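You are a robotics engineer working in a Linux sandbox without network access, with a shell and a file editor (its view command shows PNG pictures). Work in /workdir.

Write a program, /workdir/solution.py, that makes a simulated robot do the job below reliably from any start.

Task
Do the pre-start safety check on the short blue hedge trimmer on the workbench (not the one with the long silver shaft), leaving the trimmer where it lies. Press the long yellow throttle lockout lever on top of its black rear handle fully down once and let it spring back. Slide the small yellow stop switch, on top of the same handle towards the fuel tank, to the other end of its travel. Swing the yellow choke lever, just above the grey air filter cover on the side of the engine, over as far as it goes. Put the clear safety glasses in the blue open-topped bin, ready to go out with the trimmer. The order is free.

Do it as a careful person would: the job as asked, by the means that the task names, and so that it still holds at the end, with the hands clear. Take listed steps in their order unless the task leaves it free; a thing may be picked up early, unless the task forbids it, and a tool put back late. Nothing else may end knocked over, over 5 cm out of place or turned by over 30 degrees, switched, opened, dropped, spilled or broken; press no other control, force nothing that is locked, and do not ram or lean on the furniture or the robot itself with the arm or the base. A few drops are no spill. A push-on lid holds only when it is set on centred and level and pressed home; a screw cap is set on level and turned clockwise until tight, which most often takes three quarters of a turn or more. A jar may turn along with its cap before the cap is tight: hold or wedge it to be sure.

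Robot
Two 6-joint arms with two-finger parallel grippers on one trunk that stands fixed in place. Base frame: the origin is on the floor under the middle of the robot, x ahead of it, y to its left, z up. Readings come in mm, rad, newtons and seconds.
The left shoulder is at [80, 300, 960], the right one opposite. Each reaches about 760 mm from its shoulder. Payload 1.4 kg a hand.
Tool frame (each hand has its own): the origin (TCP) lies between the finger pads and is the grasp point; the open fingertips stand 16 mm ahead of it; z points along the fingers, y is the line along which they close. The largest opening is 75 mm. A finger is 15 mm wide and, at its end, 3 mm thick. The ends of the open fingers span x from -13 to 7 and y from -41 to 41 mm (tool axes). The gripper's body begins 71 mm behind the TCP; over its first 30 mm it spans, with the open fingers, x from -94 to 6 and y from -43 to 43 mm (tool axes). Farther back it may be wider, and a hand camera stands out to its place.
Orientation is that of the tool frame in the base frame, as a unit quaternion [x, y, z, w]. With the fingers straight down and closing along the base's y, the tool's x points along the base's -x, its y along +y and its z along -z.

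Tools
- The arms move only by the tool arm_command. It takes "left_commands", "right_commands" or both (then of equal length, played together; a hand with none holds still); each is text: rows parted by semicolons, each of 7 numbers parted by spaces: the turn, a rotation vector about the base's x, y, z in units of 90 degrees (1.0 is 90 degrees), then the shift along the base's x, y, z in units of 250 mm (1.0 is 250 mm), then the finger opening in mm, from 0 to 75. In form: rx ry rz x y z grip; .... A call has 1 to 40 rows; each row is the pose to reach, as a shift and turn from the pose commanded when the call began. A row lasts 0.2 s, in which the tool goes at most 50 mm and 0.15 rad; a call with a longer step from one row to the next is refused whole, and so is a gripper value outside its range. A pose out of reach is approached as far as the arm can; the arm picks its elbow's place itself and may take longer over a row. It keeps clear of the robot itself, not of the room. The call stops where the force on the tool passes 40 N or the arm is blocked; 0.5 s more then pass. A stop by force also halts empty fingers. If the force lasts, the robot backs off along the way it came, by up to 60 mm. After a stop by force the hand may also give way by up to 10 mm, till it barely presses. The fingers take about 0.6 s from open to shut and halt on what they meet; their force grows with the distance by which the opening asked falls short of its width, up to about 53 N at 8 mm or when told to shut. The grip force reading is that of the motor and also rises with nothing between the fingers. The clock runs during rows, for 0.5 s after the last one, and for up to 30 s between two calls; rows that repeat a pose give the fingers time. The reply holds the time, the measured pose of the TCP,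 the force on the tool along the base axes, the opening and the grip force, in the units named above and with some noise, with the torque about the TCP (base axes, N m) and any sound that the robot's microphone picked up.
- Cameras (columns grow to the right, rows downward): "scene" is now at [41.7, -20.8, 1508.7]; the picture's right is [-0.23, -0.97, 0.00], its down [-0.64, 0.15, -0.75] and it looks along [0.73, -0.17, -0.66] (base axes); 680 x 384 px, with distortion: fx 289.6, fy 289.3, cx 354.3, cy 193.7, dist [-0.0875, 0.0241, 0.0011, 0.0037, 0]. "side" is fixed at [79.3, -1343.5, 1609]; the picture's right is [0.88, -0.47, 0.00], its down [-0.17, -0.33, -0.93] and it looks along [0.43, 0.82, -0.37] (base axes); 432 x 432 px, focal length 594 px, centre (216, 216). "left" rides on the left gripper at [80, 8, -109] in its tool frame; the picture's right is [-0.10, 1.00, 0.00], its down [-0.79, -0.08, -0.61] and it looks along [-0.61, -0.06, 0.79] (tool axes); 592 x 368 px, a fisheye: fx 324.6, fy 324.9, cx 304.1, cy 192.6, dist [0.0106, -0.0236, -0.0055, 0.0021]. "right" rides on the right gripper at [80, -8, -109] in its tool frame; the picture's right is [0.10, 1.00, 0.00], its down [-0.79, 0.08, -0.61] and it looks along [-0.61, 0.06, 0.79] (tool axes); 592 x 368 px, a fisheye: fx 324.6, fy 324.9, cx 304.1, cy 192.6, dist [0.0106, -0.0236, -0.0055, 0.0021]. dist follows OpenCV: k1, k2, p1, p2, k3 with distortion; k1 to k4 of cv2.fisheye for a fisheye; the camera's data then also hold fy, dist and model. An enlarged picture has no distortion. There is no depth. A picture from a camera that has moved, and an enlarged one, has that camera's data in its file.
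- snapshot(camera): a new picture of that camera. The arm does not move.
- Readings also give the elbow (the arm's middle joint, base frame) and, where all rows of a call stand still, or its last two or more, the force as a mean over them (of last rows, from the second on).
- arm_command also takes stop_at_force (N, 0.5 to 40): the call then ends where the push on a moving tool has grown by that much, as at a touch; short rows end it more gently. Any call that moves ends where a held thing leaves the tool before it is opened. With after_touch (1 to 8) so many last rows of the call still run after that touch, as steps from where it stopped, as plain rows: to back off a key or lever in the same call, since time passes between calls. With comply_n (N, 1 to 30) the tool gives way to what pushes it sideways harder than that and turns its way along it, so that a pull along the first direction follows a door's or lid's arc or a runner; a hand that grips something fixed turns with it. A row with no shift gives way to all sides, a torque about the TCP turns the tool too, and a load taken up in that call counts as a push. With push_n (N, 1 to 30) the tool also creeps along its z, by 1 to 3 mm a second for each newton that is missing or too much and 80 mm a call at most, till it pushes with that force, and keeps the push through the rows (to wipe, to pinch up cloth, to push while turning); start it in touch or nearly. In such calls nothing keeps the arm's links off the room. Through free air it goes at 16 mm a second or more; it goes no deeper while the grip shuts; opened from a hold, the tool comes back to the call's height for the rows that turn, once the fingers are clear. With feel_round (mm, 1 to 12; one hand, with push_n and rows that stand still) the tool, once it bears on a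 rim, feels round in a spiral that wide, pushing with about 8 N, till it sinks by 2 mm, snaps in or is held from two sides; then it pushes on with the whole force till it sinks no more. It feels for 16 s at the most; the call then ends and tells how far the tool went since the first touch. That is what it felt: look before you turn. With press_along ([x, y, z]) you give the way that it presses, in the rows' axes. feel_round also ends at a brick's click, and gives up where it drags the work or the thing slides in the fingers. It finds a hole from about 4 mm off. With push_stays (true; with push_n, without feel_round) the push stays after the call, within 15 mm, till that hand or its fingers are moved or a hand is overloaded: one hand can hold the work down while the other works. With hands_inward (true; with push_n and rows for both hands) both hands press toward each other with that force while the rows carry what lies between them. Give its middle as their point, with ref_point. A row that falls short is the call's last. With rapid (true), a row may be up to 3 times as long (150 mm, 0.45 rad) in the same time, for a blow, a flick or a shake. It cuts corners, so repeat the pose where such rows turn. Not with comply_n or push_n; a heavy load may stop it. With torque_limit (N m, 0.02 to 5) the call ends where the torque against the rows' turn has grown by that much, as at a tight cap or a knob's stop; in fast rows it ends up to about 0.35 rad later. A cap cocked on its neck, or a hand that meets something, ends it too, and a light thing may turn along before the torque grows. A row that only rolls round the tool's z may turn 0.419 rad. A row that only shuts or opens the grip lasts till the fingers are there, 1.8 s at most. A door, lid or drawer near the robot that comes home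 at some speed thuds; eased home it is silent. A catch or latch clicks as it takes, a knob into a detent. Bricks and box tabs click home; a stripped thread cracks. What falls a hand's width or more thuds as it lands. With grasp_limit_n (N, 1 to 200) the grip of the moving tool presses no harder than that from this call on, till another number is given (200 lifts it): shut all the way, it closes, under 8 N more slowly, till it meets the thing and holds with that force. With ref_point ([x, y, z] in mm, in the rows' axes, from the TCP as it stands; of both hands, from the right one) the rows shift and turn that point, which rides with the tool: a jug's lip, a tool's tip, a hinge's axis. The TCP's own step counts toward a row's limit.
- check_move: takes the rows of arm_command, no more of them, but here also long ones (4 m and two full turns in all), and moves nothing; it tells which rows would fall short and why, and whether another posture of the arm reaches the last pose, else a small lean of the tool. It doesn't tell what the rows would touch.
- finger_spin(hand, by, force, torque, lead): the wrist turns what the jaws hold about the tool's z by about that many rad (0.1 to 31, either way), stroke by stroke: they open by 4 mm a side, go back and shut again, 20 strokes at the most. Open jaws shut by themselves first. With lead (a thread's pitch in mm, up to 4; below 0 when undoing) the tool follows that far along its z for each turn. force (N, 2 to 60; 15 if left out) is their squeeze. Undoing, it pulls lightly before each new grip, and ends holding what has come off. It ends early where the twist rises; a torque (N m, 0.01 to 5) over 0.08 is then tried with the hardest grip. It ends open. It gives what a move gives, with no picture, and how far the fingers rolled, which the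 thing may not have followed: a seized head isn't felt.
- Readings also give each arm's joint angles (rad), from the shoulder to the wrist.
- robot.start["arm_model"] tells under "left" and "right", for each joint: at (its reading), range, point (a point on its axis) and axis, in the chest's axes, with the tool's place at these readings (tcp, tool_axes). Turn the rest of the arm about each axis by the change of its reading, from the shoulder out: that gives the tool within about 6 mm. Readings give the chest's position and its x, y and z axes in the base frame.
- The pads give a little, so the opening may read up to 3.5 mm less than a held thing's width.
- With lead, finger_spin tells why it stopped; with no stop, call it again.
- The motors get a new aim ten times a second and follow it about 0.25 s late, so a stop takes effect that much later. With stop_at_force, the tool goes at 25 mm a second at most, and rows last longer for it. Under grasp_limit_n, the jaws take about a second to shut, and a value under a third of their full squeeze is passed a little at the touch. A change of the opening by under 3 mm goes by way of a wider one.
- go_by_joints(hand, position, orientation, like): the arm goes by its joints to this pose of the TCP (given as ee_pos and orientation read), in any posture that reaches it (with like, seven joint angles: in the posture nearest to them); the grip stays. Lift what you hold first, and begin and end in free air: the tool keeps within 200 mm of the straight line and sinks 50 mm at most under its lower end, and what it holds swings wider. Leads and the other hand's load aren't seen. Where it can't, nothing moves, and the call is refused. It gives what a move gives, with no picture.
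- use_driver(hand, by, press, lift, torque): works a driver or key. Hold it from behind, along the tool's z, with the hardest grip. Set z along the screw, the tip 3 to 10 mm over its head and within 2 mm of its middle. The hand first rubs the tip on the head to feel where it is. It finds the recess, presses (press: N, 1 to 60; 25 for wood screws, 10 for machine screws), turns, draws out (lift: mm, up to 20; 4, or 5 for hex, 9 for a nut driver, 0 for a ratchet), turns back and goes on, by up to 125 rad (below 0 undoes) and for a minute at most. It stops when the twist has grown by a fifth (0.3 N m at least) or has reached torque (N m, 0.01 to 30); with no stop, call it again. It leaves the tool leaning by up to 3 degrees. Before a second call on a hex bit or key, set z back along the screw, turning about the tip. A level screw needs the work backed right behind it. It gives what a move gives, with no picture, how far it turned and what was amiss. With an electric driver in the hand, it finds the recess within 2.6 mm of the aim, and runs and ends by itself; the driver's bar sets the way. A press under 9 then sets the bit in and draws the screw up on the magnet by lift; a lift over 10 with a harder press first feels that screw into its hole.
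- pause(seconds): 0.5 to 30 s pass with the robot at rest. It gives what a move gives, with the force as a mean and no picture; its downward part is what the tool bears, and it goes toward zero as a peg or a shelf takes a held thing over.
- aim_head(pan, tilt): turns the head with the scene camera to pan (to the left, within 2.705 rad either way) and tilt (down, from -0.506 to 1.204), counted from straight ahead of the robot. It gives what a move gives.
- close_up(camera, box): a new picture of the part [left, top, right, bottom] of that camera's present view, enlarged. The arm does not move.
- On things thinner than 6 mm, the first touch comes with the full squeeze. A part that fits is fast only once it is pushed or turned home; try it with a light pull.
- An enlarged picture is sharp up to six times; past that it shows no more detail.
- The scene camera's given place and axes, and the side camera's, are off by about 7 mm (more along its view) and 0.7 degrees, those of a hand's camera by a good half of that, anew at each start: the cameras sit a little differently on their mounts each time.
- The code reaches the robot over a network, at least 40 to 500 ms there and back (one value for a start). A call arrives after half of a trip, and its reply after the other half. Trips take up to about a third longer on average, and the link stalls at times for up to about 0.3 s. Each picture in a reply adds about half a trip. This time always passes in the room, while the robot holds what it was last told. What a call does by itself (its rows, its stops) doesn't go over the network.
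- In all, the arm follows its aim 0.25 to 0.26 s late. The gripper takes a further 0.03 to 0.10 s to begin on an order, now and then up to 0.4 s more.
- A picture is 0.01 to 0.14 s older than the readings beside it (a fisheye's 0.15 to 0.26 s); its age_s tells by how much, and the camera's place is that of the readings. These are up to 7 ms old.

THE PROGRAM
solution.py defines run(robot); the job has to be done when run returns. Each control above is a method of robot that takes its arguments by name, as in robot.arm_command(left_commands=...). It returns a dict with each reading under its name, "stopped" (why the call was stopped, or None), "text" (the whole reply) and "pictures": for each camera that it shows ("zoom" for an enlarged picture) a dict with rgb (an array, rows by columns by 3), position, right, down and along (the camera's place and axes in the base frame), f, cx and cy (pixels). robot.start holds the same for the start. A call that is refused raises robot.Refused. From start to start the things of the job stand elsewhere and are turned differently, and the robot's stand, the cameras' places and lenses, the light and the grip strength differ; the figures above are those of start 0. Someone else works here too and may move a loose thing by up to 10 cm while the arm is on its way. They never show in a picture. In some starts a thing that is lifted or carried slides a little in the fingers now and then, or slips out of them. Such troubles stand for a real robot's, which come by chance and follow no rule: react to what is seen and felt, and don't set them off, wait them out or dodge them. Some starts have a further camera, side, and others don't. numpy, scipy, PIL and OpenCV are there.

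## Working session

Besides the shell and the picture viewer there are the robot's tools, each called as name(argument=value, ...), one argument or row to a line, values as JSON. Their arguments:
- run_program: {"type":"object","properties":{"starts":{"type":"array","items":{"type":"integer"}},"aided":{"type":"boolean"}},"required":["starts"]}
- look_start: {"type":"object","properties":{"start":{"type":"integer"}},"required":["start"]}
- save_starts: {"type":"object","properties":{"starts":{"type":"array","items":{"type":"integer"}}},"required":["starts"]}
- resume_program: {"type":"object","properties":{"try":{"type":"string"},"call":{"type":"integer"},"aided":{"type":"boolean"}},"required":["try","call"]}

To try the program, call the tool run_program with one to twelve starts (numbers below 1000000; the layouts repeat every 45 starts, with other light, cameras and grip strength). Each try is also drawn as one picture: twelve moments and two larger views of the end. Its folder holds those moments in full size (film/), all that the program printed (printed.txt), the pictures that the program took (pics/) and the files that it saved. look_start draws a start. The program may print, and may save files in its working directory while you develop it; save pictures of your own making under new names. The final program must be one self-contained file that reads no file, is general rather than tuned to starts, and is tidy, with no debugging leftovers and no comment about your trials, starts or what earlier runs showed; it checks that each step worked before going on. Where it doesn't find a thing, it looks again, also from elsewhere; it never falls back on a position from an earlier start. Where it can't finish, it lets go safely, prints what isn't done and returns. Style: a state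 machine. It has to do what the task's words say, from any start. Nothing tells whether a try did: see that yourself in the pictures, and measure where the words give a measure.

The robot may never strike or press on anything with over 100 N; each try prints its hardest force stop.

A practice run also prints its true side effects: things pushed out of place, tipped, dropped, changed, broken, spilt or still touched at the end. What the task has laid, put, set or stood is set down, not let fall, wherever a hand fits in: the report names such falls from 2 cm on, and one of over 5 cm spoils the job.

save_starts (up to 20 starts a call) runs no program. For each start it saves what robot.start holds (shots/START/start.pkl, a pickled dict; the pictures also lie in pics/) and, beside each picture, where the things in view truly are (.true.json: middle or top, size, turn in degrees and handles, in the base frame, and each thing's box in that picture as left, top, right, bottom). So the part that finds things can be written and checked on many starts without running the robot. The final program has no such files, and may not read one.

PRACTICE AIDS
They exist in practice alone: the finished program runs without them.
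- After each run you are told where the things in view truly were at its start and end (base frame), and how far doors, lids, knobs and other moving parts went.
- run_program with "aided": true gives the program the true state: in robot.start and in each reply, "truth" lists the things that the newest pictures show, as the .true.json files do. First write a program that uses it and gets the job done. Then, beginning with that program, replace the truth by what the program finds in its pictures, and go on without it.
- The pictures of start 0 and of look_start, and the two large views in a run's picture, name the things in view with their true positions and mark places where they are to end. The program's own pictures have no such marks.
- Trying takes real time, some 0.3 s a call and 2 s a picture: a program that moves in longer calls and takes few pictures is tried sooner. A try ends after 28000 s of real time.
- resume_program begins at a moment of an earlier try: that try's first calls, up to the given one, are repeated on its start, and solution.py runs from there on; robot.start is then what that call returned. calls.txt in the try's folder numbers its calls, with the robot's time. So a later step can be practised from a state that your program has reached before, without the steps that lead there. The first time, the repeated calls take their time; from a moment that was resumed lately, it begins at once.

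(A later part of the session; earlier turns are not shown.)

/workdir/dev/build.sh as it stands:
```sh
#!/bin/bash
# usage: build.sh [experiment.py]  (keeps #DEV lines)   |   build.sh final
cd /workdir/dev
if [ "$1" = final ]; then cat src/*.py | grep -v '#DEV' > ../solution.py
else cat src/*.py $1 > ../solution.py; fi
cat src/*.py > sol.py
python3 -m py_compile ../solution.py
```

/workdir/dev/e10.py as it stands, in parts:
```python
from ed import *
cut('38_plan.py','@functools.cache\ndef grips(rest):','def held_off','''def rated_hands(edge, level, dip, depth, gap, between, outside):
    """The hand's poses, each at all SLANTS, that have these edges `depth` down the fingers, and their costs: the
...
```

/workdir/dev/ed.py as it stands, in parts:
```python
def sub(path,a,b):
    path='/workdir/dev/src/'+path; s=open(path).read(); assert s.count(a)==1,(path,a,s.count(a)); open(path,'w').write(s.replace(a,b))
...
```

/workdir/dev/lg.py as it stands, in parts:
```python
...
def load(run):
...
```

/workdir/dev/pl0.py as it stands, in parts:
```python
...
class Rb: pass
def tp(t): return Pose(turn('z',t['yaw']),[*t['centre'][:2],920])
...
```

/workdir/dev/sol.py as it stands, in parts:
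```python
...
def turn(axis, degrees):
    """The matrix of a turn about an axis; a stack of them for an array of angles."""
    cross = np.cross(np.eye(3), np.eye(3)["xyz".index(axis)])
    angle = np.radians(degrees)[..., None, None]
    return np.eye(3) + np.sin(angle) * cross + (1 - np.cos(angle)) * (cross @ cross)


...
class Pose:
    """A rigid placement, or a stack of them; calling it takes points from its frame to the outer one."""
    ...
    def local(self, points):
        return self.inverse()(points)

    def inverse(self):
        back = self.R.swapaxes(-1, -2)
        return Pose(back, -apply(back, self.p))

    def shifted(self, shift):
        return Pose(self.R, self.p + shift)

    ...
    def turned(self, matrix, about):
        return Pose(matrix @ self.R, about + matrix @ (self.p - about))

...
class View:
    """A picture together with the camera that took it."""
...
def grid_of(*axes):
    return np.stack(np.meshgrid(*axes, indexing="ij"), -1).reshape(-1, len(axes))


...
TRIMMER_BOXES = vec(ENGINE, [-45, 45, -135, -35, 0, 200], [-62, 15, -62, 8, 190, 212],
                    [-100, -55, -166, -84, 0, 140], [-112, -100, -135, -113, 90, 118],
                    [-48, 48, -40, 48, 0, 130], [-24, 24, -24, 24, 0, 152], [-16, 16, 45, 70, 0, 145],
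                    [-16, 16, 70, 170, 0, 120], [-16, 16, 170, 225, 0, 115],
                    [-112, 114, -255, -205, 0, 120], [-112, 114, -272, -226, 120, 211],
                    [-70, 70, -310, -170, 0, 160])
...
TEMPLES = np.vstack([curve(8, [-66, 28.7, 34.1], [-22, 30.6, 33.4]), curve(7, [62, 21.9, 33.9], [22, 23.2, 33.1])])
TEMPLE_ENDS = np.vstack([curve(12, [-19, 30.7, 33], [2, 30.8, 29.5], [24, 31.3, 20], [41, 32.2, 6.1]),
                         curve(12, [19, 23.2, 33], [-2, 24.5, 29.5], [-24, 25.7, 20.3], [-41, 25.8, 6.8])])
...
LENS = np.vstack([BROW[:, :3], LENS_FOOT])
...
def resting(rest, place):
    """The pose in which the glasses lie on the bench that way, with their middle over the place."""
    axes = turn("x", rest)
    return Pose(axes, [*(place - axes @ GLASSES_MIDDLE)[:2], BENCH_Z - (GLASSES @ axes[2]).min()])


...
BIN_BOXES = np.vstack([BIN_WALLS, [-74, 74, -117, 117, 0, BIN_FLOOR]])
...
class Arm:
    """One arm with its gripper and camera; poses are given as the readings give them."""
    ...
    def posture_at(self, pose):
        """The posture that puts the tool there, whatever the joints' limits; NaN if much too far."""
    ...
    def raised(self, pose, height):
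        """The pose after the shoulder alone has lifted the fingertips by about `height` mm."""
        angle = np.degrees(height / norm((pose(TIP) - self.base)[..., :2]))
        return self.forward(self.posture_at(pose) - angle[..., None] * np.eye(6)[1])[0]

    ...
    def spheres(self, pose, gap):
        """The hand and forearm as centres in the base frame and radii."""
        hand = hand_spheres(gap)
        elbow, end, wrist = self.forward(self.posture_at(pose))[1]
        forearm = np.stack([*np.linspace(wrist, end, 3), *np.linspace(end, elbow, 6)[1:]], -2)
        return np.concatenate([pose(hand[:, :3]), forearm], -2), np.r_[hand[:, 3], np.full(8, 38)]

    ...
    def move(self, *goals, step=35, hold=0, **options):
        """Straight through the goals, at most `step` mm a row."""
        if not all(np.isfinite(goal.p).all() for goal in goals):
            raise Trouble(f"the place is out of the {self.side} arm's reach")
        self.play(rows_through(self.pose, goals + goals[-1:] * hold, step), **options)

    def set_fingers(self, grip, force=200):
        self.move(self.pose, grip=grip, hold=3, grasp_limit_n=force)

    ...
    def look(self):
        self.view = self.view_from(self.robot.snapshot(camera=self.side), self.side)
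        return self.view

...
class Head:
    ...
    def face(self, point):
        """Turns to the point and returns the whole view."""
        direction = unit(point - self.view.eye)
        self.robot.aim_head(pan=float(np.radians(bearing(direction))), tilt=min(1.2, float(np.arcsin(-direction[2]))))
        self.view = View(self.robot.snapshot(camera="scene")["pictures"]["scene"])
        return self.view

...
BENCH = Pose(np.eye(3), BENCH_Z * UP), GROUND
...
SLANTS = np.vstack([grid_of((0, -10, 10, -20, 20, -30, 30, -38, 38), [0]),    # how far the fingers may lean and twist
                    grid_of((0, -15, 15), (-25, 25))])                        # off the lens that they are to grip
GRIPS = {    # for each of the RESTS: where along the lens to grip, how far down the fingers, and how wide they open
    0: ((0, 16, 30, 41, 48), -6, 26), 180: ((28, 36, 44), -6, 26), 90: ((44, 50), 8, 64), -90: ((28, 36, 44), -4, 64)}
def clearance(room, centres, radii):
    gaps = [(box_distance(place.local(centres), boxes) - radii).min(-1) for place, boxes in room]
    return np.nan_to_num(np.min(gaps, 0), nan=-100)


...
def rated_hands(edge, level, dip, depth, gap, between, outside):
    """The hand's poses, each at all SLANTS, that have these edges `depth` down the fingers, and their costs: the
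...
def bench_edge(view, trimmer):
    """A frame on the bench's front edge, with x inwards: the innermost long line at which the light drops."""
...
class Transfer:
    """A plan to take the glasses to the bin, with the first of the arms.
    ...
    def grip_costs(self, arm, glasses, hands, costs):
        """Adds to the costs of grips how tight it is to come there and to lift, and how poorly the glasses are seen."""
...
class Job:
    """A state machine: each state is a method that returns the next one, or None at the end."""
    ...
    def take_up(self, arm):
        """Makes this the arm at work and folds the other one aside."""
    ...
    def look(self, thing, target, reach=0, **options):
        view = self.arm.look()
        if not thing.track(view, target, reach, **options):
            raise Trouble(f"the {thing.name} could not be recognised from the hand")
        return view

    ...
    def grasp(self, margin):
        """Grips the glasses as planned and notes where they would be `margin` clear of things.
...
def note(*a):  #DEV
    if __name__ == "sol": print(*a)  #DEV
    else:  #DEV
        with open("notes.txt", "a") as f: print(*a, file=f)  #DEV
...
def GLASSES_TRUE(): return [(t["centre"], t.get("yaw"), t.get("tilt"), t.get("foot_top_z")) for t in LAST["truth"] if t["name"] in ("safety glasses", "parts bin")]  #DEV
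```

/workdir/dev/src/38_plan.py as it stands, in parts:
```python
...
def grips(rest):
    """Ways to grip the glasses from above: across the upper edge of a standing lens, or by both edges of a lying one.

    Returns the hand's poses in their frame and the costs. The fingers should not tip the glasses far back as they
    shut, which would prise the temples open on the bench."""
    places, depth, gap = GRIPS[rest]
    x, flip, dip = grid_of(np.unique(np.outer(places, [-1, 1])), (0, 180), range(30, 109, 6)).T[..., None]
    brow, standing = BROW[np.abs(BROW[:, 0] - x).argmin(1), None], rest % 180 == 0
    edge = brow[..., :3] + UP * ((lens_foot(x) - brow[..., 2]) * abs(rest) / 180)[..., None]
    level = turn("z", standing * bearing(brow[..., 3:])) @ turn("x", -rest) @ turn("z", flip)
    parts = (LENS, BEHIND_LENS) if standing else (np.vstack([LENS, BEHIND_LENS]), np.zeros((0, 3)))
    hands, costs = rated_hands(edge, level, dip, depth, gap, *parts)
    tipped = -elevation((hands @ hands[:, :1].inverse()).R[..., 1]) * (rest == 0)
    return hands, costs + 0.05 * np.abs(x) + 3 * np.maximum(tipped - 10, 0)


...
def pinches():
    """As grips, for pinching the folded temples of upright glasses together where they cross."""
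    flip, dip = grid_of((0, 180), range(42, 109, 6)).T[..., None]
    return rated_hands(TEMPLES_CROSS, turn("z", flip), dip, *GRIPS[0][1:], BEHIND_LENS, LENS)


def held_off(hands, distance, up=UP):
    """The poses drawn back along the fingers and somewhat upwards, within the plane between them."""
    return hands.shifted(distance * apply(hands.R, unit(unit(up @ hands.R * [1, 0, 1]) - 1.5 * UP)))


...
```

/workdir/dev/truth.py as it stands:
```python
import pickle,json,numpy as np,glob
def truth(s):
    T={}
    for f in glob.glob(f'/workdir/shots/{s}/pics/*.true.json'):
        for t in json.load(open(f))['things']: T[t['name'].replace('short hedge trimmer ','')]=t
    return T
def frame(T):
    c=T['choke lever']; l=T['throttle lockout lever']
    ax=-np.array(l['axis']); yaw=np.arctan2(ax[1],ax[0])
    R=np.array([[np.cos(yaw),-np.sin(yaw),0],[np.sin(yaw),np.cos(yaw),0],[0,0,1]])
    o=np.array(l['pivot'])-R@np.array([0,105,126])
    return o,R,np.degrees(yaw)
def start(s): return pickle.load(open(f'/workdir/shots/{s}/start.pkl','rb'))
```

```bash
cd /workdir/dev; cat > sv3.py <<'E'
from pl0 import tr,Rb,tp,time,sys
from sol import *
import sol,pickle
sol.note=lambda *a:None
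x,flip,dip=grid_of((-52,-40,0,40,52),(0,180),range(18,109,6)).T[...,None]
edge_pts=np.stack([x,np.interp(x,[-52,-40,0,40,52],[29,29.5,27.5,23,22]),np.interp(np.abs(x),[0,40],[35,39])],-1)
tab=rated_hands(edge_pts,turn('z',flip),dip,*GRIPS[0][1:],np.vstack([TEMPLES[:,:3],TEMPLE_ENDS[:,:3]]),np.vstack([LENS,grid_of([-70, 70], [13, 19], [24, 32, 39])]))
for s,GR,Gp,c in pickle.load(open('sv1.pkl','rb')):
    if min(c)<40 or s not in (40,44): continue
    T=tr.truth(s); r=Rb(); r.start=tr.start(s); o,R,yaw=tr.frame(T); P=Pose(R,o); B=tp(T['parts bin']); G=Pose(GR,Gp)
    arms=[Arm(r,'right'),Arm(r,'left')]; room=[BENCH,(P,TRIMMER_BOXES),(B,BIN_BOXES)]
    edge=bench_edge(View(r.start['pictures']['scene']),P)
    t=Transfer.__new__(Transfer); t.room=room; t.tried=[]; t.rest=0; t.gap=26
    pc=np.array([t.grip_costs(arm,G,*tab) for arm in arms]); m,*ch=np.unravel_index(pc.argmin(),pc.shape); g=tab[0][tuple(ch)]
    print(s,P.local(G.p).round()[:2],round(G.yaw-P.yaw),G.p.round()[:2],'lens',int(min(min(c),999)),'pinch',int(min(pc.min(),999)),m,x[ch[0]],dip[ch[0]],SLANTS[ch[1]],arms[m].posture_at(G@g).round(),[round(float(clearance([it],*arms[m].spheres(G@g,26)))) for it in room], P.local(B.p).round(), round(B.yaw))
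E
python3 sv3.py; ls ../shots/44/pics
```

```text
40 [  23. -344.] -161 [ 613. -126.] lens 57 pinch 23 0 [0] [42] [0 0] [14. 38. 72. 22. -4. -4.] [14, 13, 5] [ -11. -538.    0.] -60
40 [  70. -359.] -158 [ 660. -141.] lens 146 pinch 476 0 [-40] [36] [-20   0] [ 16.  56.  45.  23.   7. -20.] [6, -13, -4] [ -11. -538.    0.] -60
40 [  25. -350.] 162 [ 615. -132.] lens 281 pinch 97 0 [0] [36] [10  0] [19. 32. 85. 12. 24. 30.] [2, 7, 5] [ -11. -538.    0.] -60
44 [  72. -357.] -172 [ 805. -177.] lens 747 pinch 999 0 [-52] [18] [0 0] [  7.  nan  nan  nan   1. 180.] [-100, -100, -100] [ -17. -568.    0.] 6
44 [  39. -346.] -156 [ 772. -166.] lens 626 pinch 999 0 [-52] [18] [0 0] [ 12.  nan  nan  nan  11. 176.] [-100, -100, -100] [ -17. -568.    0.] 6
44 [  71. -367.] -176 [ 804. -187.] lens 705 pinch 999 0 [-52] [18] [0 0] [   6.   nan   nan   nan   -2. -179.] [-100, -100, -100] [ -17. -568.    0.] 6
44 [  31. -337.] 175 [ 764. -157.] lens 813 pinch 712 0 [0] [30] [30  0] [ 7. 67. 32. 17. -3. 32.] [-10, 22, -13] [ -17. -568.    0.] 6
44 [  31. -393.] -161 [ 764. -213.] lens 423 pinch 999 0 [0] [18] [20  0] [ -1.  70.  31.   7. -25.  13.] [-37, 83, -26] [ -17. -568.    0.] 6
44 [  45. -386.] -159 [ 778. -206.] lens 537 pinch 999 0 [-52] [18] [0 0] [  9.  nan  nan  nan  12. 176.] [-100, -100, -100] [ -17. -568.    0.] 6
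44 [  43. -351.] -157 [ 776. -171.] lens 602 pinch 999 0 [-52] [18] [0 0] [ 11.  nan  nan  nan  12. 176.] [-100, -100, -100] [ -17. -568.    0.] 6
44 [  40. -362.] -161 [ 773. -182.] lens 374 pinch 999 0 [-52] [18] [0 0] [ 10.  nan  nan  nan   9. 177.] [-100, -100, -100] [ -17. -568.    0.] 6
000_left.json
000_left.png
000_left.true.json
000_right.json
000_right.png
000_right.true.json
000_scene.json
000_scene.png
000_scene.true.json
000_side.json
000_side.png
000_side.true.json
```

View /workdir/shots/44/pics/000_scene.png

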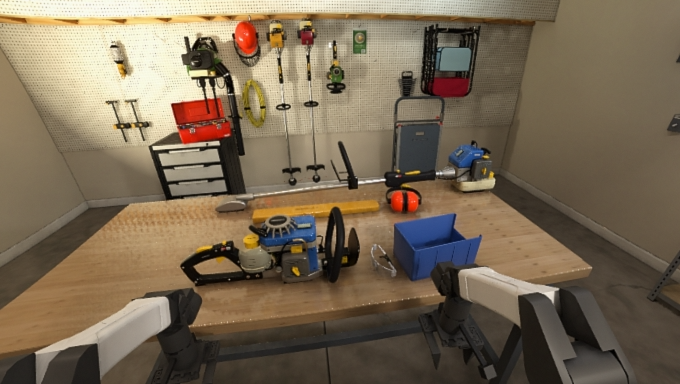

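```bash
cd /workdir/dev; cat xg.py; python3 - <<'E'
from ed import *
sub('38_plan.py','range(42, 109, 6)','range(30, 109, 6)')
E
cat > xp.py <<'E'

Job.TASKS = {"glasses": Job.TASKS["glasses"]}
def _next(self):
    if not self.done["glasses"] and self.tries["glasses"] < 6:
        self.tries["glasses"] += 1; note("TASK glasses", self.tries["glasses"])
        return self.find_glasses
    return self.finish
Job.next_task = _next
_plan = Job.plan_glasses
def _plan_glasses(self):
    if getattr(self, "pushed", False): return _plan(self)
    room, glasses = self.room(self.glasses), self.glasses.pose
    self.edge = bench_edge(self.head.face(glasses.p), self.trimmer.pose)
    t = Transfer.__new__(Transfer); t.room = room; t.tried = []; t.rest = 0; t.gap = 26
    P = self.trimmer.pose; rng = np.random.default_rng(int(abs(glasses.p[0]) * 100))
    target = Pose(turn("z", P.yaw + rng.uniform(72, 105)), P([rng.uniform(-122, -108), rng.uniform(-165, -115), 0]))
    target = resting(0, target.p).turned(target.R, target.p); here = resting(0, glasses.p).turned(turn("z", glasses.yaw), glasses.p)
    pc = np.array([t.grip_costs(arm, glasses, *pinches()) + t.grip_costs(arm, target, *pinches()) for arm in self.arms])
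    m, *ch = np.unravel_index(pc.argmin(), pc.shape); t.arm = self.arms[m]; t.grip = pinches()[0][tuple(ch)]; t.load = t.grip.inverse()
    note("PUSH", pc.min().round(), t.arm.side, target.p.round(), round(target.yaw)); self.plan = t; arm = self.take_up(t.arm)
    self.grasp(25); self.pushed = True; self.grips_tried = []
    D = target @ here.inverse(); end = D @ arm.pose
    arm.move(arm.raised(end.shifted(-50 * P.R[:, 0]), 4), step=10)
    self.taken_at = end
    arm.move(arm.raised(end, 3), step=8); arm.set_fingers(26); arm.move(held_off(arm.pose, 70), step=10); self.taken_at = None
    arm.look(); note("PUSHED", GLASSES_TRUE())
    return self.survey
Job.plan_glasses = _plan_glasses
E
./build.sh xg.py
```

```text
Job.TASKS = {"glasses": "glasses"}
_init = Job.__init__
def __init__(self, robot):
    _init(self, robot); self.tries.update(lever=9, switch=9, choke=9); self.done["lever"] = True
Job.__init__ = __init__
```

run_program(
  starts=[341],
)

```text
start 341: the program ran to its end; ended at 137 s after 104 calls; force stops 0; side effects: trimmer lockout was not taken as far as it goes; trimmer choke was not taken as far as it goes; picture: runs/060_start341/film.png
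truly, at the start (base frame, mm): short hedge trimmer throttle lockout lever middle [590.0, 224.0, 1046.0], turned to -0.0 degrees (shut 0.0, open 9.0); short hedge trimmer stop switch middle [590.0, 165.0, 1065.0], slid to -0.0 (shut 0.0, open 11.0); short hedge trimmer choke lever middle [528.0, -47.0, 1065.0], turned to 0.0 degrees (shut 0.0, open 45.0); safety glasses middle [413.0, -95.0, 941.0], turned 59.0 degrees; parts bin middle [576.0, -458.0, 982.0], turned -84.0 degrees; safety glasses left temple middle [385.0, -83.0, 947.0], turned to -0.0 degrees (shut 0.0, open 88.0); safety glasses right temple middle [395.0, -79.0, 947.0], turned to 0.0 degrees (shut 0.0, open 88.0); short hedge trimmer throttle trigger middle [590.0, 186.0, 1012.0], turned to -0.0 degrees (shut 0.0, open 22.0); short hedge trimmer spark plug boot middle [555.0, -116.0, 1036.0], turned to -0.0 degrees (shut 0.0, open 38.0); short hedge trimmer filter cover knob middle [486.0, -41.0, 1023.0], turned to 0.0 degrees (shut 0.0, open 90.0); short hedge trimmer air filter cover middle [501.0, -41.0, 1024.0], turned to 0.0 degrees (shut 0.0, open 100.0); short hedge trimmer primer bulb middle [532.0, 12.0, 995.0], slid to -0.0 (shut 0.0, open 6.0); short hedge trimmer fuel cap middle [590.0, 84.0, 1062.0], turned -90.0 degrees; short hedge trimmer starter handle middle [545.0, 49.0, 1123.0], slid to -0.0 (shut 0.0, open 450.0); short hedge trimmer middle [592.0, 40.0, 1024.0], turned -90.0 degrees
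truly, at the end (base frame, mm): short hedge trimmer throttle lockout lever middle [589.0, 224.0, 1046.0], turned to -0.0 degrees (shut 0.0, open 9.0); short hedge trimmer stop switch middle [589.0, 153.0, 1067.0], slid to 11.0 (shut 0.0, open 11.0); short hedge trimmer choke lever middle [528.0, -47.0, 1065.0], turned to 4.4 degrees (shut 0.0, open 45.0); safety glasses middle [565.0, -450.0, 945.0], turned 5.0 degrees; parts bin middle [576.0, -458.0, 982.0], turned -84.0 degrees
truly, parts that move: short hedge trimmer throttle lockout lever turns from 0 (shut) to 9 (open) degrees: -0 at the start, -0 to -0 on the way, -0 at the end; short hedge trimmer stop switch slides from 0 (shut) to 11 (open) mm: -0 at the start, -0 to 11 on the way, 11 at the end; short hedge trimmer choke lever turns from 0 (shut) to 45 (open) degrees: 0 at the start, 0 to 4.4 on the way, 4.4 at the end; safety glasses left temple turns from 0 (shut) to 88 (open) degrees: -0 at the start, -0 to 1.8 on the way, 1.7 at the end; safety glasses right temple turns from 0 (shut) to 88 (open) degrees: 0 at the start, 0 to 0.8 on the way, 0.2 at the end; short hedge trimmer throttle trigger turns from 0 (shut) to 22 (open) degrees: -0 at the start, -0 to -0 on the way, -0 at the end; short hedge trimmer spark plug boot turns from 0 (shut) to 38 (open) degrees: -0 at the start, -0 to -0 on the way, -0 at the end; short hedge trimmer filter cover knob turns from 0 (shut) to 90 (open) degrees: 0 at the start, 0 to 0 on the way, 0 at the end
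Trouble: the hand could not be lined up with the trimmer.
The whole job is done.
```

```bash
cd /workdir/dev; ls src; tail -5 ../solution.py; cut -c1-200 ../runs/060_start341/notes.txt | grep -v 'travel' | awk '/TASK switch/{f=1} !f && /bring/{next} {print}' | head -110
```

```text
10_geom.py
15_fit.py
20_trimmer.py
25_things.py
30_arm.py
35_find.py
38_plan.py
39_controls.py
50_job.py
90_dev.py
Job.TASKS = {"glasses": "glasses"}
_init = Job.__init__
def __init__(self, robot):
    _init(self, robot); self.tries.update(lever=9, switch=9, choke=9); self.done["lever"] = True
Job.__init__ = __init__
 L0 t 114/120 [574 100 928] 1
   switch 0.00 82 66 45 21 -2 -22 -29
   choke 0.00 478 459 421 379 328 288 234
TASK glasses 1
 L1 b 0.97/0.88 [ 584 -448  917] -83
 L2 g 0.84 rest 0 [405 -84 924] 59
 L3 g 0.72 up [-0.02  0.    1.  ] hid 0.0 [406 -84 922] 59
edge -216.0 0.29
pinch False 3 4
direct 5 939
plan 0 5 5 x=-1 dip=60 fwd=3 lean=10 back=10 q=[30, 13, 98, 39, -6, -30] -> fall=-0 low=2 tilt=9 roll=-9 clear=9 q=[-16, 39, 60, 48, 0, -16]
shift right [ 2.7  3.  -3.7]
 L4 g 0.90 j=13/3 tip=[-18   5  79] gap=26
 L5 g 0.88 j=2/1 tip=[ -9 -16  50] gap=26
 L6 g 0.79 j=1/1 tip=[  2 -22  17] gap=26
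gap 3.6
way out [0. 0. 0.] 35.0 35.0 28.0 40.0
  load 3.6 []
 L7 g held 0.89/0.89 j=2/2 tip=[  2 -18  16] gap=4
  view 496 -0.47 0.86 [-7. 11. 61. 70. -9. 11.]
 L8 b 0.86/0.92 j=15/2 tip=[-165 -103  205] gap=4
  load 3.6 []
 L9 g held 0.69/0.69 j=2/1 tip=[  4 -18  16] gap=4
replan 0 x=1 dip=58 fwd=4 lean=0 back=0 q=None -> fall=2 low=2 tilt=8 roll=-7 clear=15 q=[-18, 46, 47, 58, -1, -16]
  load 3.6 []
 L10 g held 0.84/0.84 j=2/1 tip=[  3 -18  16] gap=4
 L11 b watch 0.97/0.88 d=1 False [ 581 -444  920] -83
 L12 b 0.90/0.77 j=8/0 tip=[  8 -34 199] gap=4
replan 0 x=-1 dip=58 fwd=4 lean=0 back=0 q=None -> fall=2 low=2 tilt=9 roll=-8 clear=16 q=[-18, 44, 49, 58, -4, -24]
  load 3.6 []
 L13 g held 0.93/0.93 j=0/0 tip=[  3 -18  16] gap=4
 L14 b watch 0.96/0.90 d=1 False [ 581 -444  920] -83
 L15 b 0.90/0.77 j=3/0 tip=[  9 -33 167] gap=4
replan 0 x=-1 dip=58 fwd=4 lean=0 back=0 q=None -> fall=0 low=2 tilt=6 roll=-6 clear=9 q=[-19, 43, 52, 54, -6, -21]
  load 3.6 []
 L16 g held 0.94/0.94 j=0/0 tip=[  3 -18  16] gap=4
 L17 b watch 0.94/1.00 d=1 False [ 581 -445  920] -83
 L18 b 0.93/0.70 j=1/0 tip=[ 10 -12 114] gap=4
replan 0 x=-1 dip=58 fwd=3 lean=0 back=0 q=None -> fall=1 low=2 tilt=4 roll=-4 clear=10 q=[-19, 45, 49, 57, -7, -18]
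  load 3.6 []
 L19 g held 0.98/0.98 j=2/1 tip=[  2 -18  17] gap=4
 L20 b watch 0.95/1.00 d=2 False [ 581 -445  920] -83
 L21 b 0.95/0.57 j=1/0 tip=[ 8 -8 63] gap=4
replan 0 x=-1 dip=59 fwd=4 lean=0 back=-0 q=None -> fall=1 low=2 tilt=4 roll=-4 clear=9 q=[-20, 42, 55, 52, -10, -23]
release [ 2.2  0.8 -8.5] 3.6 [-6.7  2.8  0.5]
[]
gap 0.0
  view 692 -2.0 1.0 [-43.   1.  76.  48. -42.  74.]
 L22 b 0.93/0.73 j=31/6 tip=[  -4 -112  325] gap=75
  pale 1439 1.0
[]
TASK switch 10
switch left 0 12
shift left [-4.  -1.7  3.3]
 L23 t 108/116 j=25/5 tip=[-163  120  196] gap=42
 L24 t 71/76 j=9/2 tip=[-55  69 165] gap=42
   bring 0 [ 58.   3. -13.] [ 3. -0.  3.] want [ 4.8 10.8 -7.9 -5.   5.5  0.7] got [ 4.7 10.5 -7.4 -4.6  5.5  0.5] lead [ 0.3  0.1 -0.6  0.   0.5  0. ] [-8.  3. -3.]
   bring 1 [ 3. -0.  3.] [ 0. -0. -2.] want [-0.   0.  -0.  -1.  -0.1  0. ] got [ 0.1  0.  -0.1 -1.2 -0.1  0.1] lead [-0.  -0.   0.   0.  -0.4  0. ] [-3.  2. -2.]
   bring 2 [ 0. -0. -2.] [ 0.  1. -1.] want [0.  0.  0.  0.3 0.2 0. ] got [-0.1  0.2 -0.2  0.1  0.1  0.2] lead [0.  0.  0.  0.6 0.4 0. ] [ 0. -0.  1.]
 L25 t 45/53 j=5/1 tip=[  3  67 155] gap=42
   bring 3 [ 0.  5. -3.] [ 0.  0. -1.] want [ 0.7  0.1 -0.4  1.6  0.8  0.4] got [ 0.6  0.  -0.7  2.   0.4  0.1] lead [0. 0. 0. 0. 0. 0.] [-5.  1. -2.]
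 L26 t 46/54 j=0/0 tip=[  3  72 153] gap=42
   bring 0 [  0.  -0. -14.] [-1.  0. -1.] want [ 0.   0.8  2.3 -3.   0.3  0. ] got [ 0.   0.9  1.7 -2.4  0.3  0.1] lead [ 0.   0.   0.6 -0.6  0.   0. ] [-0. -1.  2.]
   bring 1 [-1.  0. -1.] [ 1. -0.  3.] want [-0.  -0.   0.   0.4  0.  -0. ] got [ 0.1 -0.1  0.5  0.1  0.4  0. ] lead [-0.   0.   0.   0.6  0.  -0. ] [-4.  2. -0.]
   bring 2 [ 1. -0.  3.] [-1. -0. -0.] want [ 0.   0.  -0.  -0.6 -0.   0. ] got [ 0.   0.1  0.1 -1.1 -0.1  0.2] lead [ 0.   0.  -0.  -0.6 -0.1  0. ] [ 2. -1.  1.]
 L27 t 46/52 j=1/0 tip=[  5  71 139] gap=42
gap 18.0
 L28 t 68/73 j=6/1 tip=[-54  67 165] gap=36
   switch 1.05 -14 -14 -3 10 22 30 24
TASK choke 10
choke left 0 13
 L29 t 66/72 j=8/5 tip=[-139 -104  175] gap=75
   bring 0 [ 41.  -5. -21.] [-1. -1. -2.] want [ 5.2  6.7 -7.2  3.5  7.3 -2.6] got [ 5.3  6.5 -6.9  3.1  7.3 -2.7] lead [ 0.3  0.1 -0.   0.   0.5 -0. ] [-4.  6. -4.]
 L30 t 67/73 j=5/2 tip=[-102 -111  157] gap=75
   bring 0 [ 18.   1. -10.] [2. 0. 3.] want [ 1.5  2.5  0.2 -4.9  0.3  2. ] got [ 1.4  2.6  0.4 -4.5  0.4  2. ] lead [ 0.   0.   0.6 -0.6  0.   0.4] [-3.  3. -1.]
   bring 1 [2. 0. 3.] [-1. -1. -0.] want [ 0.   0.  -0.  -1.  -0.7  0. ] got [ 0.2 -0.1  0.1 -1.1 -0.4  0.4] lead [ 0.   0.  -0.   0.  -0.5 -0. ] [-2.  1. -1.]
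   bring 2 [-1. -1. -0.] [-1. -0.  0.] want [ 0.  -0.   0.   0.   0.4  0. ] got [-0.   0.1  0.  -0.1  0.1 -0.1] lead [ 0.  -0.   0.   0.1  0.5 -0. ] [-3.  3. -2.]
 L31 t 56/60 j=2/0 tip=[ -83 -111  147] gap=75
   bring 3 [-1.  1. -0.] [-0. -0.  1.] want [ 0.   0.   0.   0.2 -0.3 -0. ] got [ 0.  -0.   0.1  0.3 -0.2 -0. ] lead [ 0.   0.   0.   0.5 -0.5  0. ] [-3.  4. -3.]
 L32 t 56/62 j=0/0 tip=[ -83 -110  145] gap=75
   bring 0 [16. -0. -1.] [ 3.  1. -5.] want [ 1.6  2.2 -2.4 -0.8  1.7  1.1] got [ 1.1  1.6 -2.4 -0.5  0.9  1.1] lead [ 0.   0.  -0.6 -0.6  0.5  0. ] [-7.  5. -2.]
   bring 1 [ 3.  1. -5.] [ 0. -1. -3.] want [ 0.5  0.5  0.  -0.2  0.8  0. ] got [ 0.4  0.2  0.2 -0.6  0.6  0.4] lead [0. 0. 0. 0. 0. 0.] [-5.  3.  1.]
   bring 2 [ 0. -1. -3.] [ 0. -0. -3.] want [ 0.   0.4 -0.2  0.4  0.2 -0.4] got [ 0.1  0.3 -1.1  1.8  0.2 -0.9] lead [ 0.   0.  -0.   0.6  0.  -0.4] [-7.  6. -2.]
 L33 t 54/60 j=1/0 tip=[ -69 -109  148] gap=75
   bring 3 [ 1. -1. -4.] [ 0.  0. -3.] want [ 0.   0.2  1.1 -1.9  0.   0.6] got [-0.1 -0.1  1.1 -2.4 -0.3  0.9] lead [ 0.   0.   0.6 -0.6  0.   0.4] [-4.  1.  6.]
   bring 4 [ 0.  0. -3.] [-1. -0.  0.] want [0.  0.  0.  0.8 0.5 0. ] got [ 0.   0.4  0.1 -0.2 -0.1  0.2] lead [ 0.  -0.   0.   0.6  0.   0. ] [-5.  5. -2.]
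 L34 t 51/55 j=6/1 tip=[ -67 -110  149] gap=75
   bring 5 [-0. -1. -5.] [-0. -0. -3.] want [-0.   0.5 -0.2  0.6  0.  -0.6] got [ 0.1  0.2 -0.1  0.3  0.5 -0.3] lead [-0.1  0.  -0.6  0.   0.  -0.4] [-8.  5.  1.]
 L35 t 54/56 j=5/0 tip=[ -67 -109  142] gap=75
   bring 6 [-1. -1.  2.] [-1. -1.  2.] want [-0.  -0.   0.  -0.5  0.  -0. ] got [-0.   0.1 -0.1  0.2 -0.2 -0.2] lead [-0.  -0.   0.  -0.6  0.   0. ] [-5.  2.  3.]
   bring 7 [-1. -1.  2.] [-1. -1.  2.] want [ 0.  -0.   0.  -0.5  0.1  0. ] got [ 0.  -0.   0.1 -0.1  0.  -0.2] lead [-0. -0.  0.  0.  0.  0.] [-8.  6.  0.]
   bring 8 [-1. -1.  2.] [-1. -1.  2.] want [-0.   0.   0.  -0.5 -0.  -0. ] got [-0.   0.1 -0.2  0.2 -0.2 -0.1] lead [-0. -0.  0.  0. -0. -0.] [-8.  7. -0.]
 L36 t 49/52 j=1/0 tip=[ -66 -110  141] gap=75
   bring 9 [-1. -1.  3.] [-1. -0.  2.] want [-0.2 -0.1 -0.6  0.9 -0.1 -0. ] got [-0.   0.  -0.2  0.3  0.1  0. ] lead [-0.2 -0.3 -0.   0.6 -0.2  0. ] [-6.  5. -0.]
   bring 10 [-1. -0.  2.] [-1. -1.  1.] want [-0.1 -0.1 -0.4  0.7 -0.2 -0.1] got [ 0.   0.  -0.4  0.8  0.1 -0.1] lead [ 0.  -0.4  0.   0.  -0.2  0. ] [-3.  4. -2.]
   bring 11 [-1. -1.  1.] [-0.  0.  1.] want [ 0.   0.   0.  -0.3  0.  -0. ] got [-0.1 -0.   0.2 -0.5 -0.   0.2] lead [ 0.   0.   0.  -0.6  0.1  0. ] [-2.  2.  2.]
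 L37 t 54/57 j=1/0 tip=[ -67 -110  141] gap=75
   bring 12 [-1. -0.  3.] [-1. -1.  2.] want [ 0.   0.   0.  -0.5 -0.2  0. ] got [ 0.1  0.  -0.4  0.7 -0.1 -0.3] lead [ 0.   0.   0.   0.  -0.1  0. ] [-1.  1.  0.]
TROUBLE the hand could not be lined up with the trimmer
 L38 t 114/120 [574 100 927] 2
   switch 0.97 -22 -9 13 31 58 73 60
   choke 0.10 455 496 452 411 358 307 254
```

```bash
cd /workdir/dev; sed -i 's/lever=9, switch=9, choke=9/lever=99, switch=99, choke=99/' xg.py; ./build.sh xp.py; tail -32 ../solution.py | head -5
```

```text
    if __name__ != "sol":  #DEV
        with open(f"log{(len(LOG) - 1) // 40}.pkl", "ab") as f: pickle.dump(LOG[-1], f)  #DEV
    LOG[-1] = None  #DEV
def GLASSES_TRUE(): return [(t["centre"], t.get("yaw"), t.get("tilt"), t.get("foot_top_z")) for t in LAST["truth"] if t["name"] in ("safety glasses", "parts bin")]  #DEV
```

run_program(
  starts=[0,26,7,36,34],
)

```text
start 0: the program ran to its end; ended at 154 s after 90 calls; force stops 0; side effects: trimmer lockout was not taken as far as it goes; trimmer choke was not taken as far as it goes; picture: runs/061_start0/film.png
truly, at the start (base frame, mm): short hedge trimmer throttle lockout lever middle [690.0, 194.0, 1046.0], turned to -0.0 degrees (shut 0.0, open 9.0); short hedge trimmer stop switch middle [690.0, 135.0, 1065.0], slid to -0.0 (shut 0.0, open 11.0); short hedge trimmer choke lever middle [628.0, -77.0, 1065.0], turned to 0.0 degrees (shut 0.0, open 45.0); safety glasses middle [502.0, -185.0, 941.0], turned 76.0 degrees; parts bin middle [656.0, -563.0, 982.0], turned -96.0 degrees; safety glasses left temple middle [471.0, -181.0, 947.0], turned to -0.0 degrees (shut 0.0, open 88.0); safety glasses right temple middle [480.0, -175.0, 947.0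], turned to 0.0 degrees (shut 0.0, open 88.0); short hedge trimmer throttle trigger middle [690.0, 156.0, 1012.0], turned to -0.0 degrees (shut 0.0, open 22.0); short hedge trimmer filter cover knob middle [586.0, -71.0, 1023.0], turned to 0.0 degrees (shut 0.0, open 90.0); short hedge trimmer air filter cover middle [601.0, -71.0, 1024.0], turned to 0.0 degrees (shut 0.0, open 100.0); short hedge trimmer primer bulb middle [632.0, -18.0, 995.0], slid to -0.0 (shut 0.0, open 6.0); short hedge trimmer spark plug boot middle [655.0, -146.0, 1036.0], turned to -0.0 degrees (shut 0.0, open 38.0); short hedge trimmer fuel cap middle [690.0, 54.0, 1062.0], turned -90.0 degrees; short hedge trimmer starter handle middle [645.0, 19.0, 1123.0], slid to -0.0 (shut 0.0, open 450.0)
truly, at the end (base frame, mm): short hedge trimmer throttle lockout lever middle [690.0, 194.0, 1046.0], turned to -0.0 degrees (shut 0.0, open 9.0); short hedge trimmer stop switch middle [690.0, 135.0, 1065.0], slid to -0.0 (shut 0.0, open 11.0); short hedge trimmer choke lever middle [628.0, -77.0, 1065.0], turned to 0.0 degrees (shut 0.0, open 45.0); safety glasses middle [641.0, -579.0, 945.0], turned -11.0 degrees; parts bin middle [656.0, -563.0, 982.0], turned -96.0 degrees
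truly, parts that move: short hedge trimmer throttle lockout lever turns from 0 (shut) to 9 (open) degrees: -0 at the start, -0 to -0 on the way, -0 at the end; short hedge trimmer stop switch slides from 0 (shut) to 11 (open) mm: -0 at the start, -0 to -0 on the way, -0 at the end; short hedge trimmer choke lever turns from 0 (shut) to 45 (open) degrees: 0 at the start, 0 to 0 on the way, 0 at the end; safety glasses left temple turns from 0 (shut) to 88 (open) degrees: -0 at the start, -0 to 3.4 on the way, 2.5 at the end; safety glasses right temple turns from 0 (shut) to 88 (open) degrees: 0 at the start, 0 to 0.9 on the way, 0 at the end; short hedge trimmer throttle trigger turns from 0 (shut) to 22 (open) degrees: -0 at the start, -0 to -0 on the way, -0 at the end; short hedge trimmer filter cover knob turns from 0 (shut) to 90 (open) degrees: 0 at the start, 0 to 0 on the way, 0 at the end; short hedge trimmer air filter cover turns from 0 (shut) to 100 (open) degrees: 0 at the start, 0 to 0 on the way, 0 at the end
Trouble: the glasses could not be recognised from the hand.
The whole job is done.

start 26: the program ran to its end; ended at 153 s after 96 calls; force stops 0; side effects: trimmer lockout was not taken as far as it goes; trimmer choke was not taken as far as it goes; picture: runs/061_start26/film.png
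truly, at the start (base frame, mm): short hedge trimmer throttle lockout lever middle [590.0, 224.0, 1046.0], turned to -0.0 degrees (shut 0.0, open 9.0); short hedge trimmer stop switch middle [590.0, 165.0, 1065.0], slid to -0.0 (shut 0.0, open 11.0); short hedge trimmer choke lever middle [528.0, -47.0, 1065.0], turned to 0.0 degrees (shut 0.0, open 45.0); safety glasses middle [413.0, -95.0, 941.0], turned 59.0 degrees; parts bin middle [576.0, -458.0, 982.0], turned -84.0 degrees; safety glasses left temple middle [385.0, -83.0, 947.0], turned to -0.0 degrees (shut 0.0, open 88.0); safety glasses right temple middle [395.0, -79.0, 947.0], turned to 0.0 degrees (shut 0.0, open 88.0); short hedge trimmer throttle trigger middle [590.0, 186.0, 1012.0], turned to -0.0 degrees (shut 0.0, open 22.0); short hedge trimmer spark plug boot middle [555.0, -116.0, 1036.0], turned to -0.0 degrees (shut 0.0, open 38.0); short hedge trimmer filter cover knob middle [486.0, -41.0, 1023.0], turned to 0.0 degrees (shut 0.0, open 90.0); short hedge trimmer air filter cover middle [501.0, -41.0, 1024.0], turned to 0.0 degrees (shut 0.0, open 100.0); short hedge trimmer primer bulb middle [532.0, 12.0, 995.0], slid to -0.0 (shut 0.0, open 6.0); short hedge trimmer fuel cap middle [590.0, 84.0, 1062.0], turned -90.0 degrees; short hedge trimmer middle [592.0, 40.0, 1024.0], turned -90.0 degrees; short hedge trimmer starter handle middle [545.0, 49.0, 1123.0], slid to -0.0 (shut 0.0, open 450.0)
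truly, at the end (base frame, mm): short hedge trimmer throttle lockout lever middle [590.0, 224.0, 1046.0], turned to -0.0 degrees (shut 0.0, open 9.0); short hedge trimmer stop switch middle [590.0, 165.0, 1065.0], slid to -0.0 (shut 0.0, open 11.0); short hedge trimmer choke lever middle [528.0, -47.0, 1065.0], turned to 0.0 degrees (shut 0.0, open 45.0); safety glasses middle [570.0, -464.0, 945.0], turned 10.0 degrees; parts bin middle [576.0, -458.0, 982.0], turned -84.0 degrees
truly, parts that move: short hedge trimmer throttle lockout lever turns from 0 (shut) to 9 (open) degrees: -0 at the start, -0 to -0 on the way, -0 at the end; short hedge trimmer stop switch slides from 0 (shut) to 11 (open) mm: -0 at the start, -0 to -0 on the way, -0 at the end; short hedge trimmer choke lever turns from 0 (shut) to 45 (open) degrees: 0 at the start, 0 to 0 on the way, 0 at the end; safety glasses left temple turns from 0 (shut) to 88 (open) degrees: -0 at the start, -0 to 1.5 on the way, 1.4 at the end; safety glasses right temple turns from 0 (shut) to 88 (open) degrees: 0 at the start, 0 to 0.9 on the way, -0 at the end; short hedge trimmer throttle trigger turns from 0 (shut) to 22 (open) degrees: -0 at the start, -0 to -0 on the way, -0 at the end; short hedge trimmer spark plug boot turns from 0 (shut) to 38 (open) degrees: -0 at the start, -0 to -0 on the way, -0 at the end; short hedge trimmer filter cover knob turns from 0 (shut) to 90 (open) degrees: 0 at the start, 0 to 0 on the way, 0 at the end
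The whole job is done.

start 7: the program ran to its end; ended at 166 s after 100 calls; force stops 0; side effects: trimmer lockout was not taken as far as it goes; trimmer choke was not taken as far as it goes; picture: runs/061_start7/film.png
truly, at the start (base frame, mm): short hedge trimmer throttle lockout lever middle [740.0, 209.0, 1046.0], turned to -0.0 degrees (shut 0.0, open 9.0); short hedge trimmer stop switch middle [740.0, 150.0, 1065.0], slid to -0.0 (shut 0.0, open 11.0); short hedge trimmer choke lever middle [678.0, -62.0, 1065.0], turned to 0.0 degrees (shut 0.0, open 45.0); safety glasses middle [588.0, -116.0, 941.0], turned 86.0 degrees; parts bin middle [626.0, -400.0, 982.0], turned -49.0 degrees; safety glasses left temple middle [557.0, -118.0, 947.0], turned to -0.0 degrees (shut 0.0, open 88.0); safety glasses right temple middle [564.0, -110.0, 947.0], turned to -0.0 degrees (shut 0.0, open 88.0); short hedge trimmer filter cover knob middle [636.0, -56.0, 1023.0], turned to 0.0 degrees (shut 0.0, open 90.0); short hedge trimmer air filter cover middle [651.0, -56.0, 1024.0], turned to 0.0 degrees (shut 0.0, open 100.0); short hedge trimmer spark plug boot middle [705.0, -131.0, 1036.0], turned to -0.0 degrees (shut 0.0, open 38.0); short hedge trimmer throttle trigger middle [740.0, 171.0, 1012.0], turned to -0.0 degrees (shut 0.0, open 22.0); short hedge trimmer primer bulb middle [682.0, -3.0, 995.0], slid to -0.0 (shut 0.0, open 6.0)
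truly, at the end (base frame, mm): short hedge trimmer throttle lockout lever middle [740.0, 209.0, 1046.0], turned to -0.0 degrees (shut 0.0, open 9.0); short hedge trimmer stop switch middle [740.0, 150.0, 1065.0], slid to -0.0 (shut 0.0, open 11.0); short hedge trimmer choke lever middle [678.0, -62.0, 1065.0], turned to 0.0 degrees (shut 0.0, open 45.0); safety glasses middle [643.0, -394.0, 945.0], turned 53.0 degrees; parts bin middle [626.0, -400.0, 982.0], turned -49.0 degrees
truly, parts that move: short hedge trimmer throttle lockout lever turns from 0 (shut) to 9 (open) degrees: -0 at the start, -0 to -0 on the way, -0 at the end; short hedge trimmer stop switch slides from 0 (shut) to 11 (open) mm: -0 at the start, -0 to -0 on the way, -0 at the end; short hedge trimmer choke lever turns from 0 (shut) to 45 (open) degrees: 0 at the start, 0 to 0 on the way, 0 at the end; safety glasses left temple turns from 0 (shut) to 88 (open) degrees: -0 at the start, -0 to 1.1 on the way, 0 at the end; safety glasses right temple turns from 0 (shut) to 88 (open) degrees: -0 at the start, -0 to 1.1 on the way, 0.6 at the end; short hedge trimmer filter cover knob turns from 0 (shut) to 90 (open) degrees: 0 at the start, 0 to 0 on the way, 0 at the end; short hedge trimmer air filter cover turns from 0 (shut) to 100 (open) degrees: 0 at the start, 0 to 0 on the way, 0 at the end; short hedge trimmer spark plug boot turns from 0 (shut) to 38 (open) degrees: -0 at the start, -0 to -0 on the way, -0 at the end
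The whole job is done.

start 36: the program ran to its end; ended at 229 s after 120 calls; force stops 0; side effects: trimmer lockout was not taken as far as it goes; trimmer choke was not taken as far as it goes; picture: runs/061_start36/film.png
truly, at the start (base frame, mm): short hedge trimmer throttle lockout lever middle [740.0, 338.0, 1046.0], turned to -0.0 degrees (shut 0.0, open 9.0); short hedge trimmer stop switch middle [740.0, 279.0, 1065.0], slid to -0.0 (shut 0.0, open 11.0); short hedge trimmer choke lever middle [678.0, 67.0, 1065.0], turned to 0.0 degrees (shut 0.0, open 45.0); safety glasses middle [549.0, 10.0, 941.0], turned 103.0 degrees; parts bin middle [751.0, -378.0, 982.0], turned -146.0 degrees; safety glasses right temple middle [525.0, 9.0, 947.0], turned to -0.0 degrees (shut 0.0, open 88.0); safety glasses left temple middle [520.0, -1.0, 947.0], turned to 0.0 degrees (shut 0.0, open 88.0); short hedge trimmer primer bulb middle [682.0, 126.0, 995.0], slid to -0.0 (shut 0.0, open 6.0); short hedge trimmer filter cover knob middle [636.0, 73.0, 1023.0], turned to 0.0 degrees (shut 0.0, open 90.0); short hedge trimmer throttle trigger middle [740.0, 300.0, 1012.0], turned to -0.0 degrees (shut 0.0, open 22.0); short hedge trimmer air filter cover middle [651.0, 73.0, 1024.0], turned to 0.0 degrees (shut 0.0, open 100.0); short hedge trimmer fuel cap middle [740.0, 198.0, 1062.0], turned -90.0 degrees; short hedge trimmer starter handle middle [695.0, 163.0, 1123.0], slid to -0.0 (shut 0.0, open 450.0); short hedge trimmer middle [742.0, 154.0, 1024.0], turned -90.0 degrees
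truly, at the end (base frame, mm): short hedge trimmer throttle lockout lever middle [740.0, 338.0, 1046.0], turned to -0.0 degrees (shut 0.0, open 9.0); short hedge trimmer stop switch middle [740.0, 279.0, 1065.0], slid to -0.0 (shut 0.0, open 11.0); short hedge trimmer choke lever middle [678.0, 67.0, 1065.0], turned to 0.0 degrees (shut 0.0, open 45.0); safety glasses middle [751.0, -336.0, 945.0], turned 149.0 degrees; parts bin middle [751.0, -378.0, 982.0], turned -146.0 degrees
truly, parts that move: short hedge trimmer throttle lockout lever turns from 0 (shut) to 9 (open) degrees: -0 at the start, -0 to -0 on the way, -0 at the end; short hedge trimmer stop switch slides from 0 (shut) to 11 (open) mm: -0 at the start, -0 to -0 on the way, -0 at the end; short hedge trimmer choke lever turns from 0 (shut) to 45 (open) degrees: 0 at the start, 0 to 0 on the way, 0 at the end; safety glasses right temple turns from 0 (shut) to 88 (open) degrees: -0 at the start, -0 to 1.5 on the way, 0.5 at the end; safety glasses left temple turns from 0 (shut) to 88 (open) degrees: 0 at the start, 0 to 1.3 on the way, 0 at the end; short hedge trimmer primer bulb slides from 0 (shut) to 6 (open) mm: -0 at the start, -0 to -0 on the way, -0 at the end; short hedge trimmer filter cover knob turns from 0 (shut) to 90 (open) degrees: 0 at the start, 0 to 0 on the way, 0 at the end; short hedge trimmer throttle trigger turns from 0 (shut) to 22 (open) degrees: -0 at the start, -0 to -0 on the way, -0 at the end
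Trouble: the glasses could not be recognised from the hand.
The whole job is done.

start 34: the program ran to its end; ended at 179 s after 94 calls; force stops 0; side effects: trimmer lockout was not taken as far as it goes; trimmer choke was not taken as far as it goes; picture: runs/061_start34/film.png
truly, at the start (base frame, mm): short hedge trimmer throttle lockout lever middle [640.0, 173.0, 1046.0], turned to -0.0 degrees (shut 0.0, open 9.0); short hedge trimmer stop switch middle [640.0, 114.0, 1065.0], slid to -0.0 (shut 0.0, open 11.0); short hedge trimmer choke lever middle [578.0, -98.0, 1065.0], turned to 0.0 degrees (shut 0.0, open 45.0); safety glasses middle [457.0, -208.0, 941.0], turned 86.0 degrees; parts bin middle [559.0, -546.0, 982.0], turned -138.0 degrees; safety glasses left temple middle [426.0, -210.0, 947.0], turned to -0.0 degrees (shut 0.0, open 88.0); safety glasses right temple middle [433.0, -202.0, 947.0], turned to -0.0 degrees (shut 0.0, open 88.0); short hedge trimmer filter cover knob middle [536.0, -92.0, 1023.0], turned to 0.0 degrees (shut 0.0, open 90.0); short hedge trimmer air filter cover middle [551.0, -92.0, 1024.0], turned to 0.0 degrees (shut 0.0, open 100.0); short hedge trimmer spark plug boot middle [605.0, -167.0, 1036.0], turned to -0.0 degrees (shut 0.0, open 38.0); short hedge trimmer throttle trigger middle [640.0, 135.0, 1012.0], turned to -0.0 degrees (shut 0.0, open 22.0); short hedge trimmer primer bulb middle [582.0, -39.0, 995.0], slid to -0.0 (shut 0.0, open 6.0); short hedge trimmer middle [642.0, -11.0, 1024.0], turned -90.0 degrees
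truly, at the end (base frame, mm): short hedge trimmer throttle lockout lever middle [640.0, 173.0, 1046.0], turned to -0.0 degrees (shut 0.0, open 9.0); short hedge trimmer stop switch middle [640.0, 114.0, 1065.0], slid to -0.0 (shut 0.0, open 11.0); short hedge trimmer choke lever middle [578.0, -98.0, 1065.0], turned to 0.0 degrees (shut 0.0, open 45.0); safety glasses middle [559.0, -532.0, 945.0], turned -38.0 degrees; parts bin middle [559.0, -546.0, 982.0], turned -138.0 degrees
truly, parts that move: short hedge trimmer throttle lockout lever turns from 0 (shut) to 9 (open) degrees: -0 at the start, -0 to -0 on the way, -0 at the end; short hedge trimmer stop switch slides from 0 (shut) to 11 (open) mm: -0 at the start, -0 to -0 on the way, -0 at the end; short hedge trimmer choke lever turns from 0 (shut) to 45 (open) degrees: 0 at the start, 0 to 0 on the way, 0 at the end; safety glasses left temple turns from 0 (shut) to 88 (open) degrees: -0 at the start, -0 to 1.2 on the way, 0.3 at the end; safety glasses right temple turns from 0 (shut) to 88 (open) degrees: -0 at the start, -0 to 1.7 on the way, -0 at the end; short hedge trimmer filter cover knob turns from 0 (shut) to 90 (open) degrees: 0 at the start, 0 to 0 on the way, 0 at the end; short hedge trimmer air filter cover turns from 0 (shut) to 100 (open) degrees: 0 at the start, 0 to 0 on the way, 0 at the end; short hedge trimmer spark plug boot turns from 0 (shut) to 38 (open) degrees: -0 at the start, -0 to -0 on the way, -0 at the end
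The whole job is done.
```

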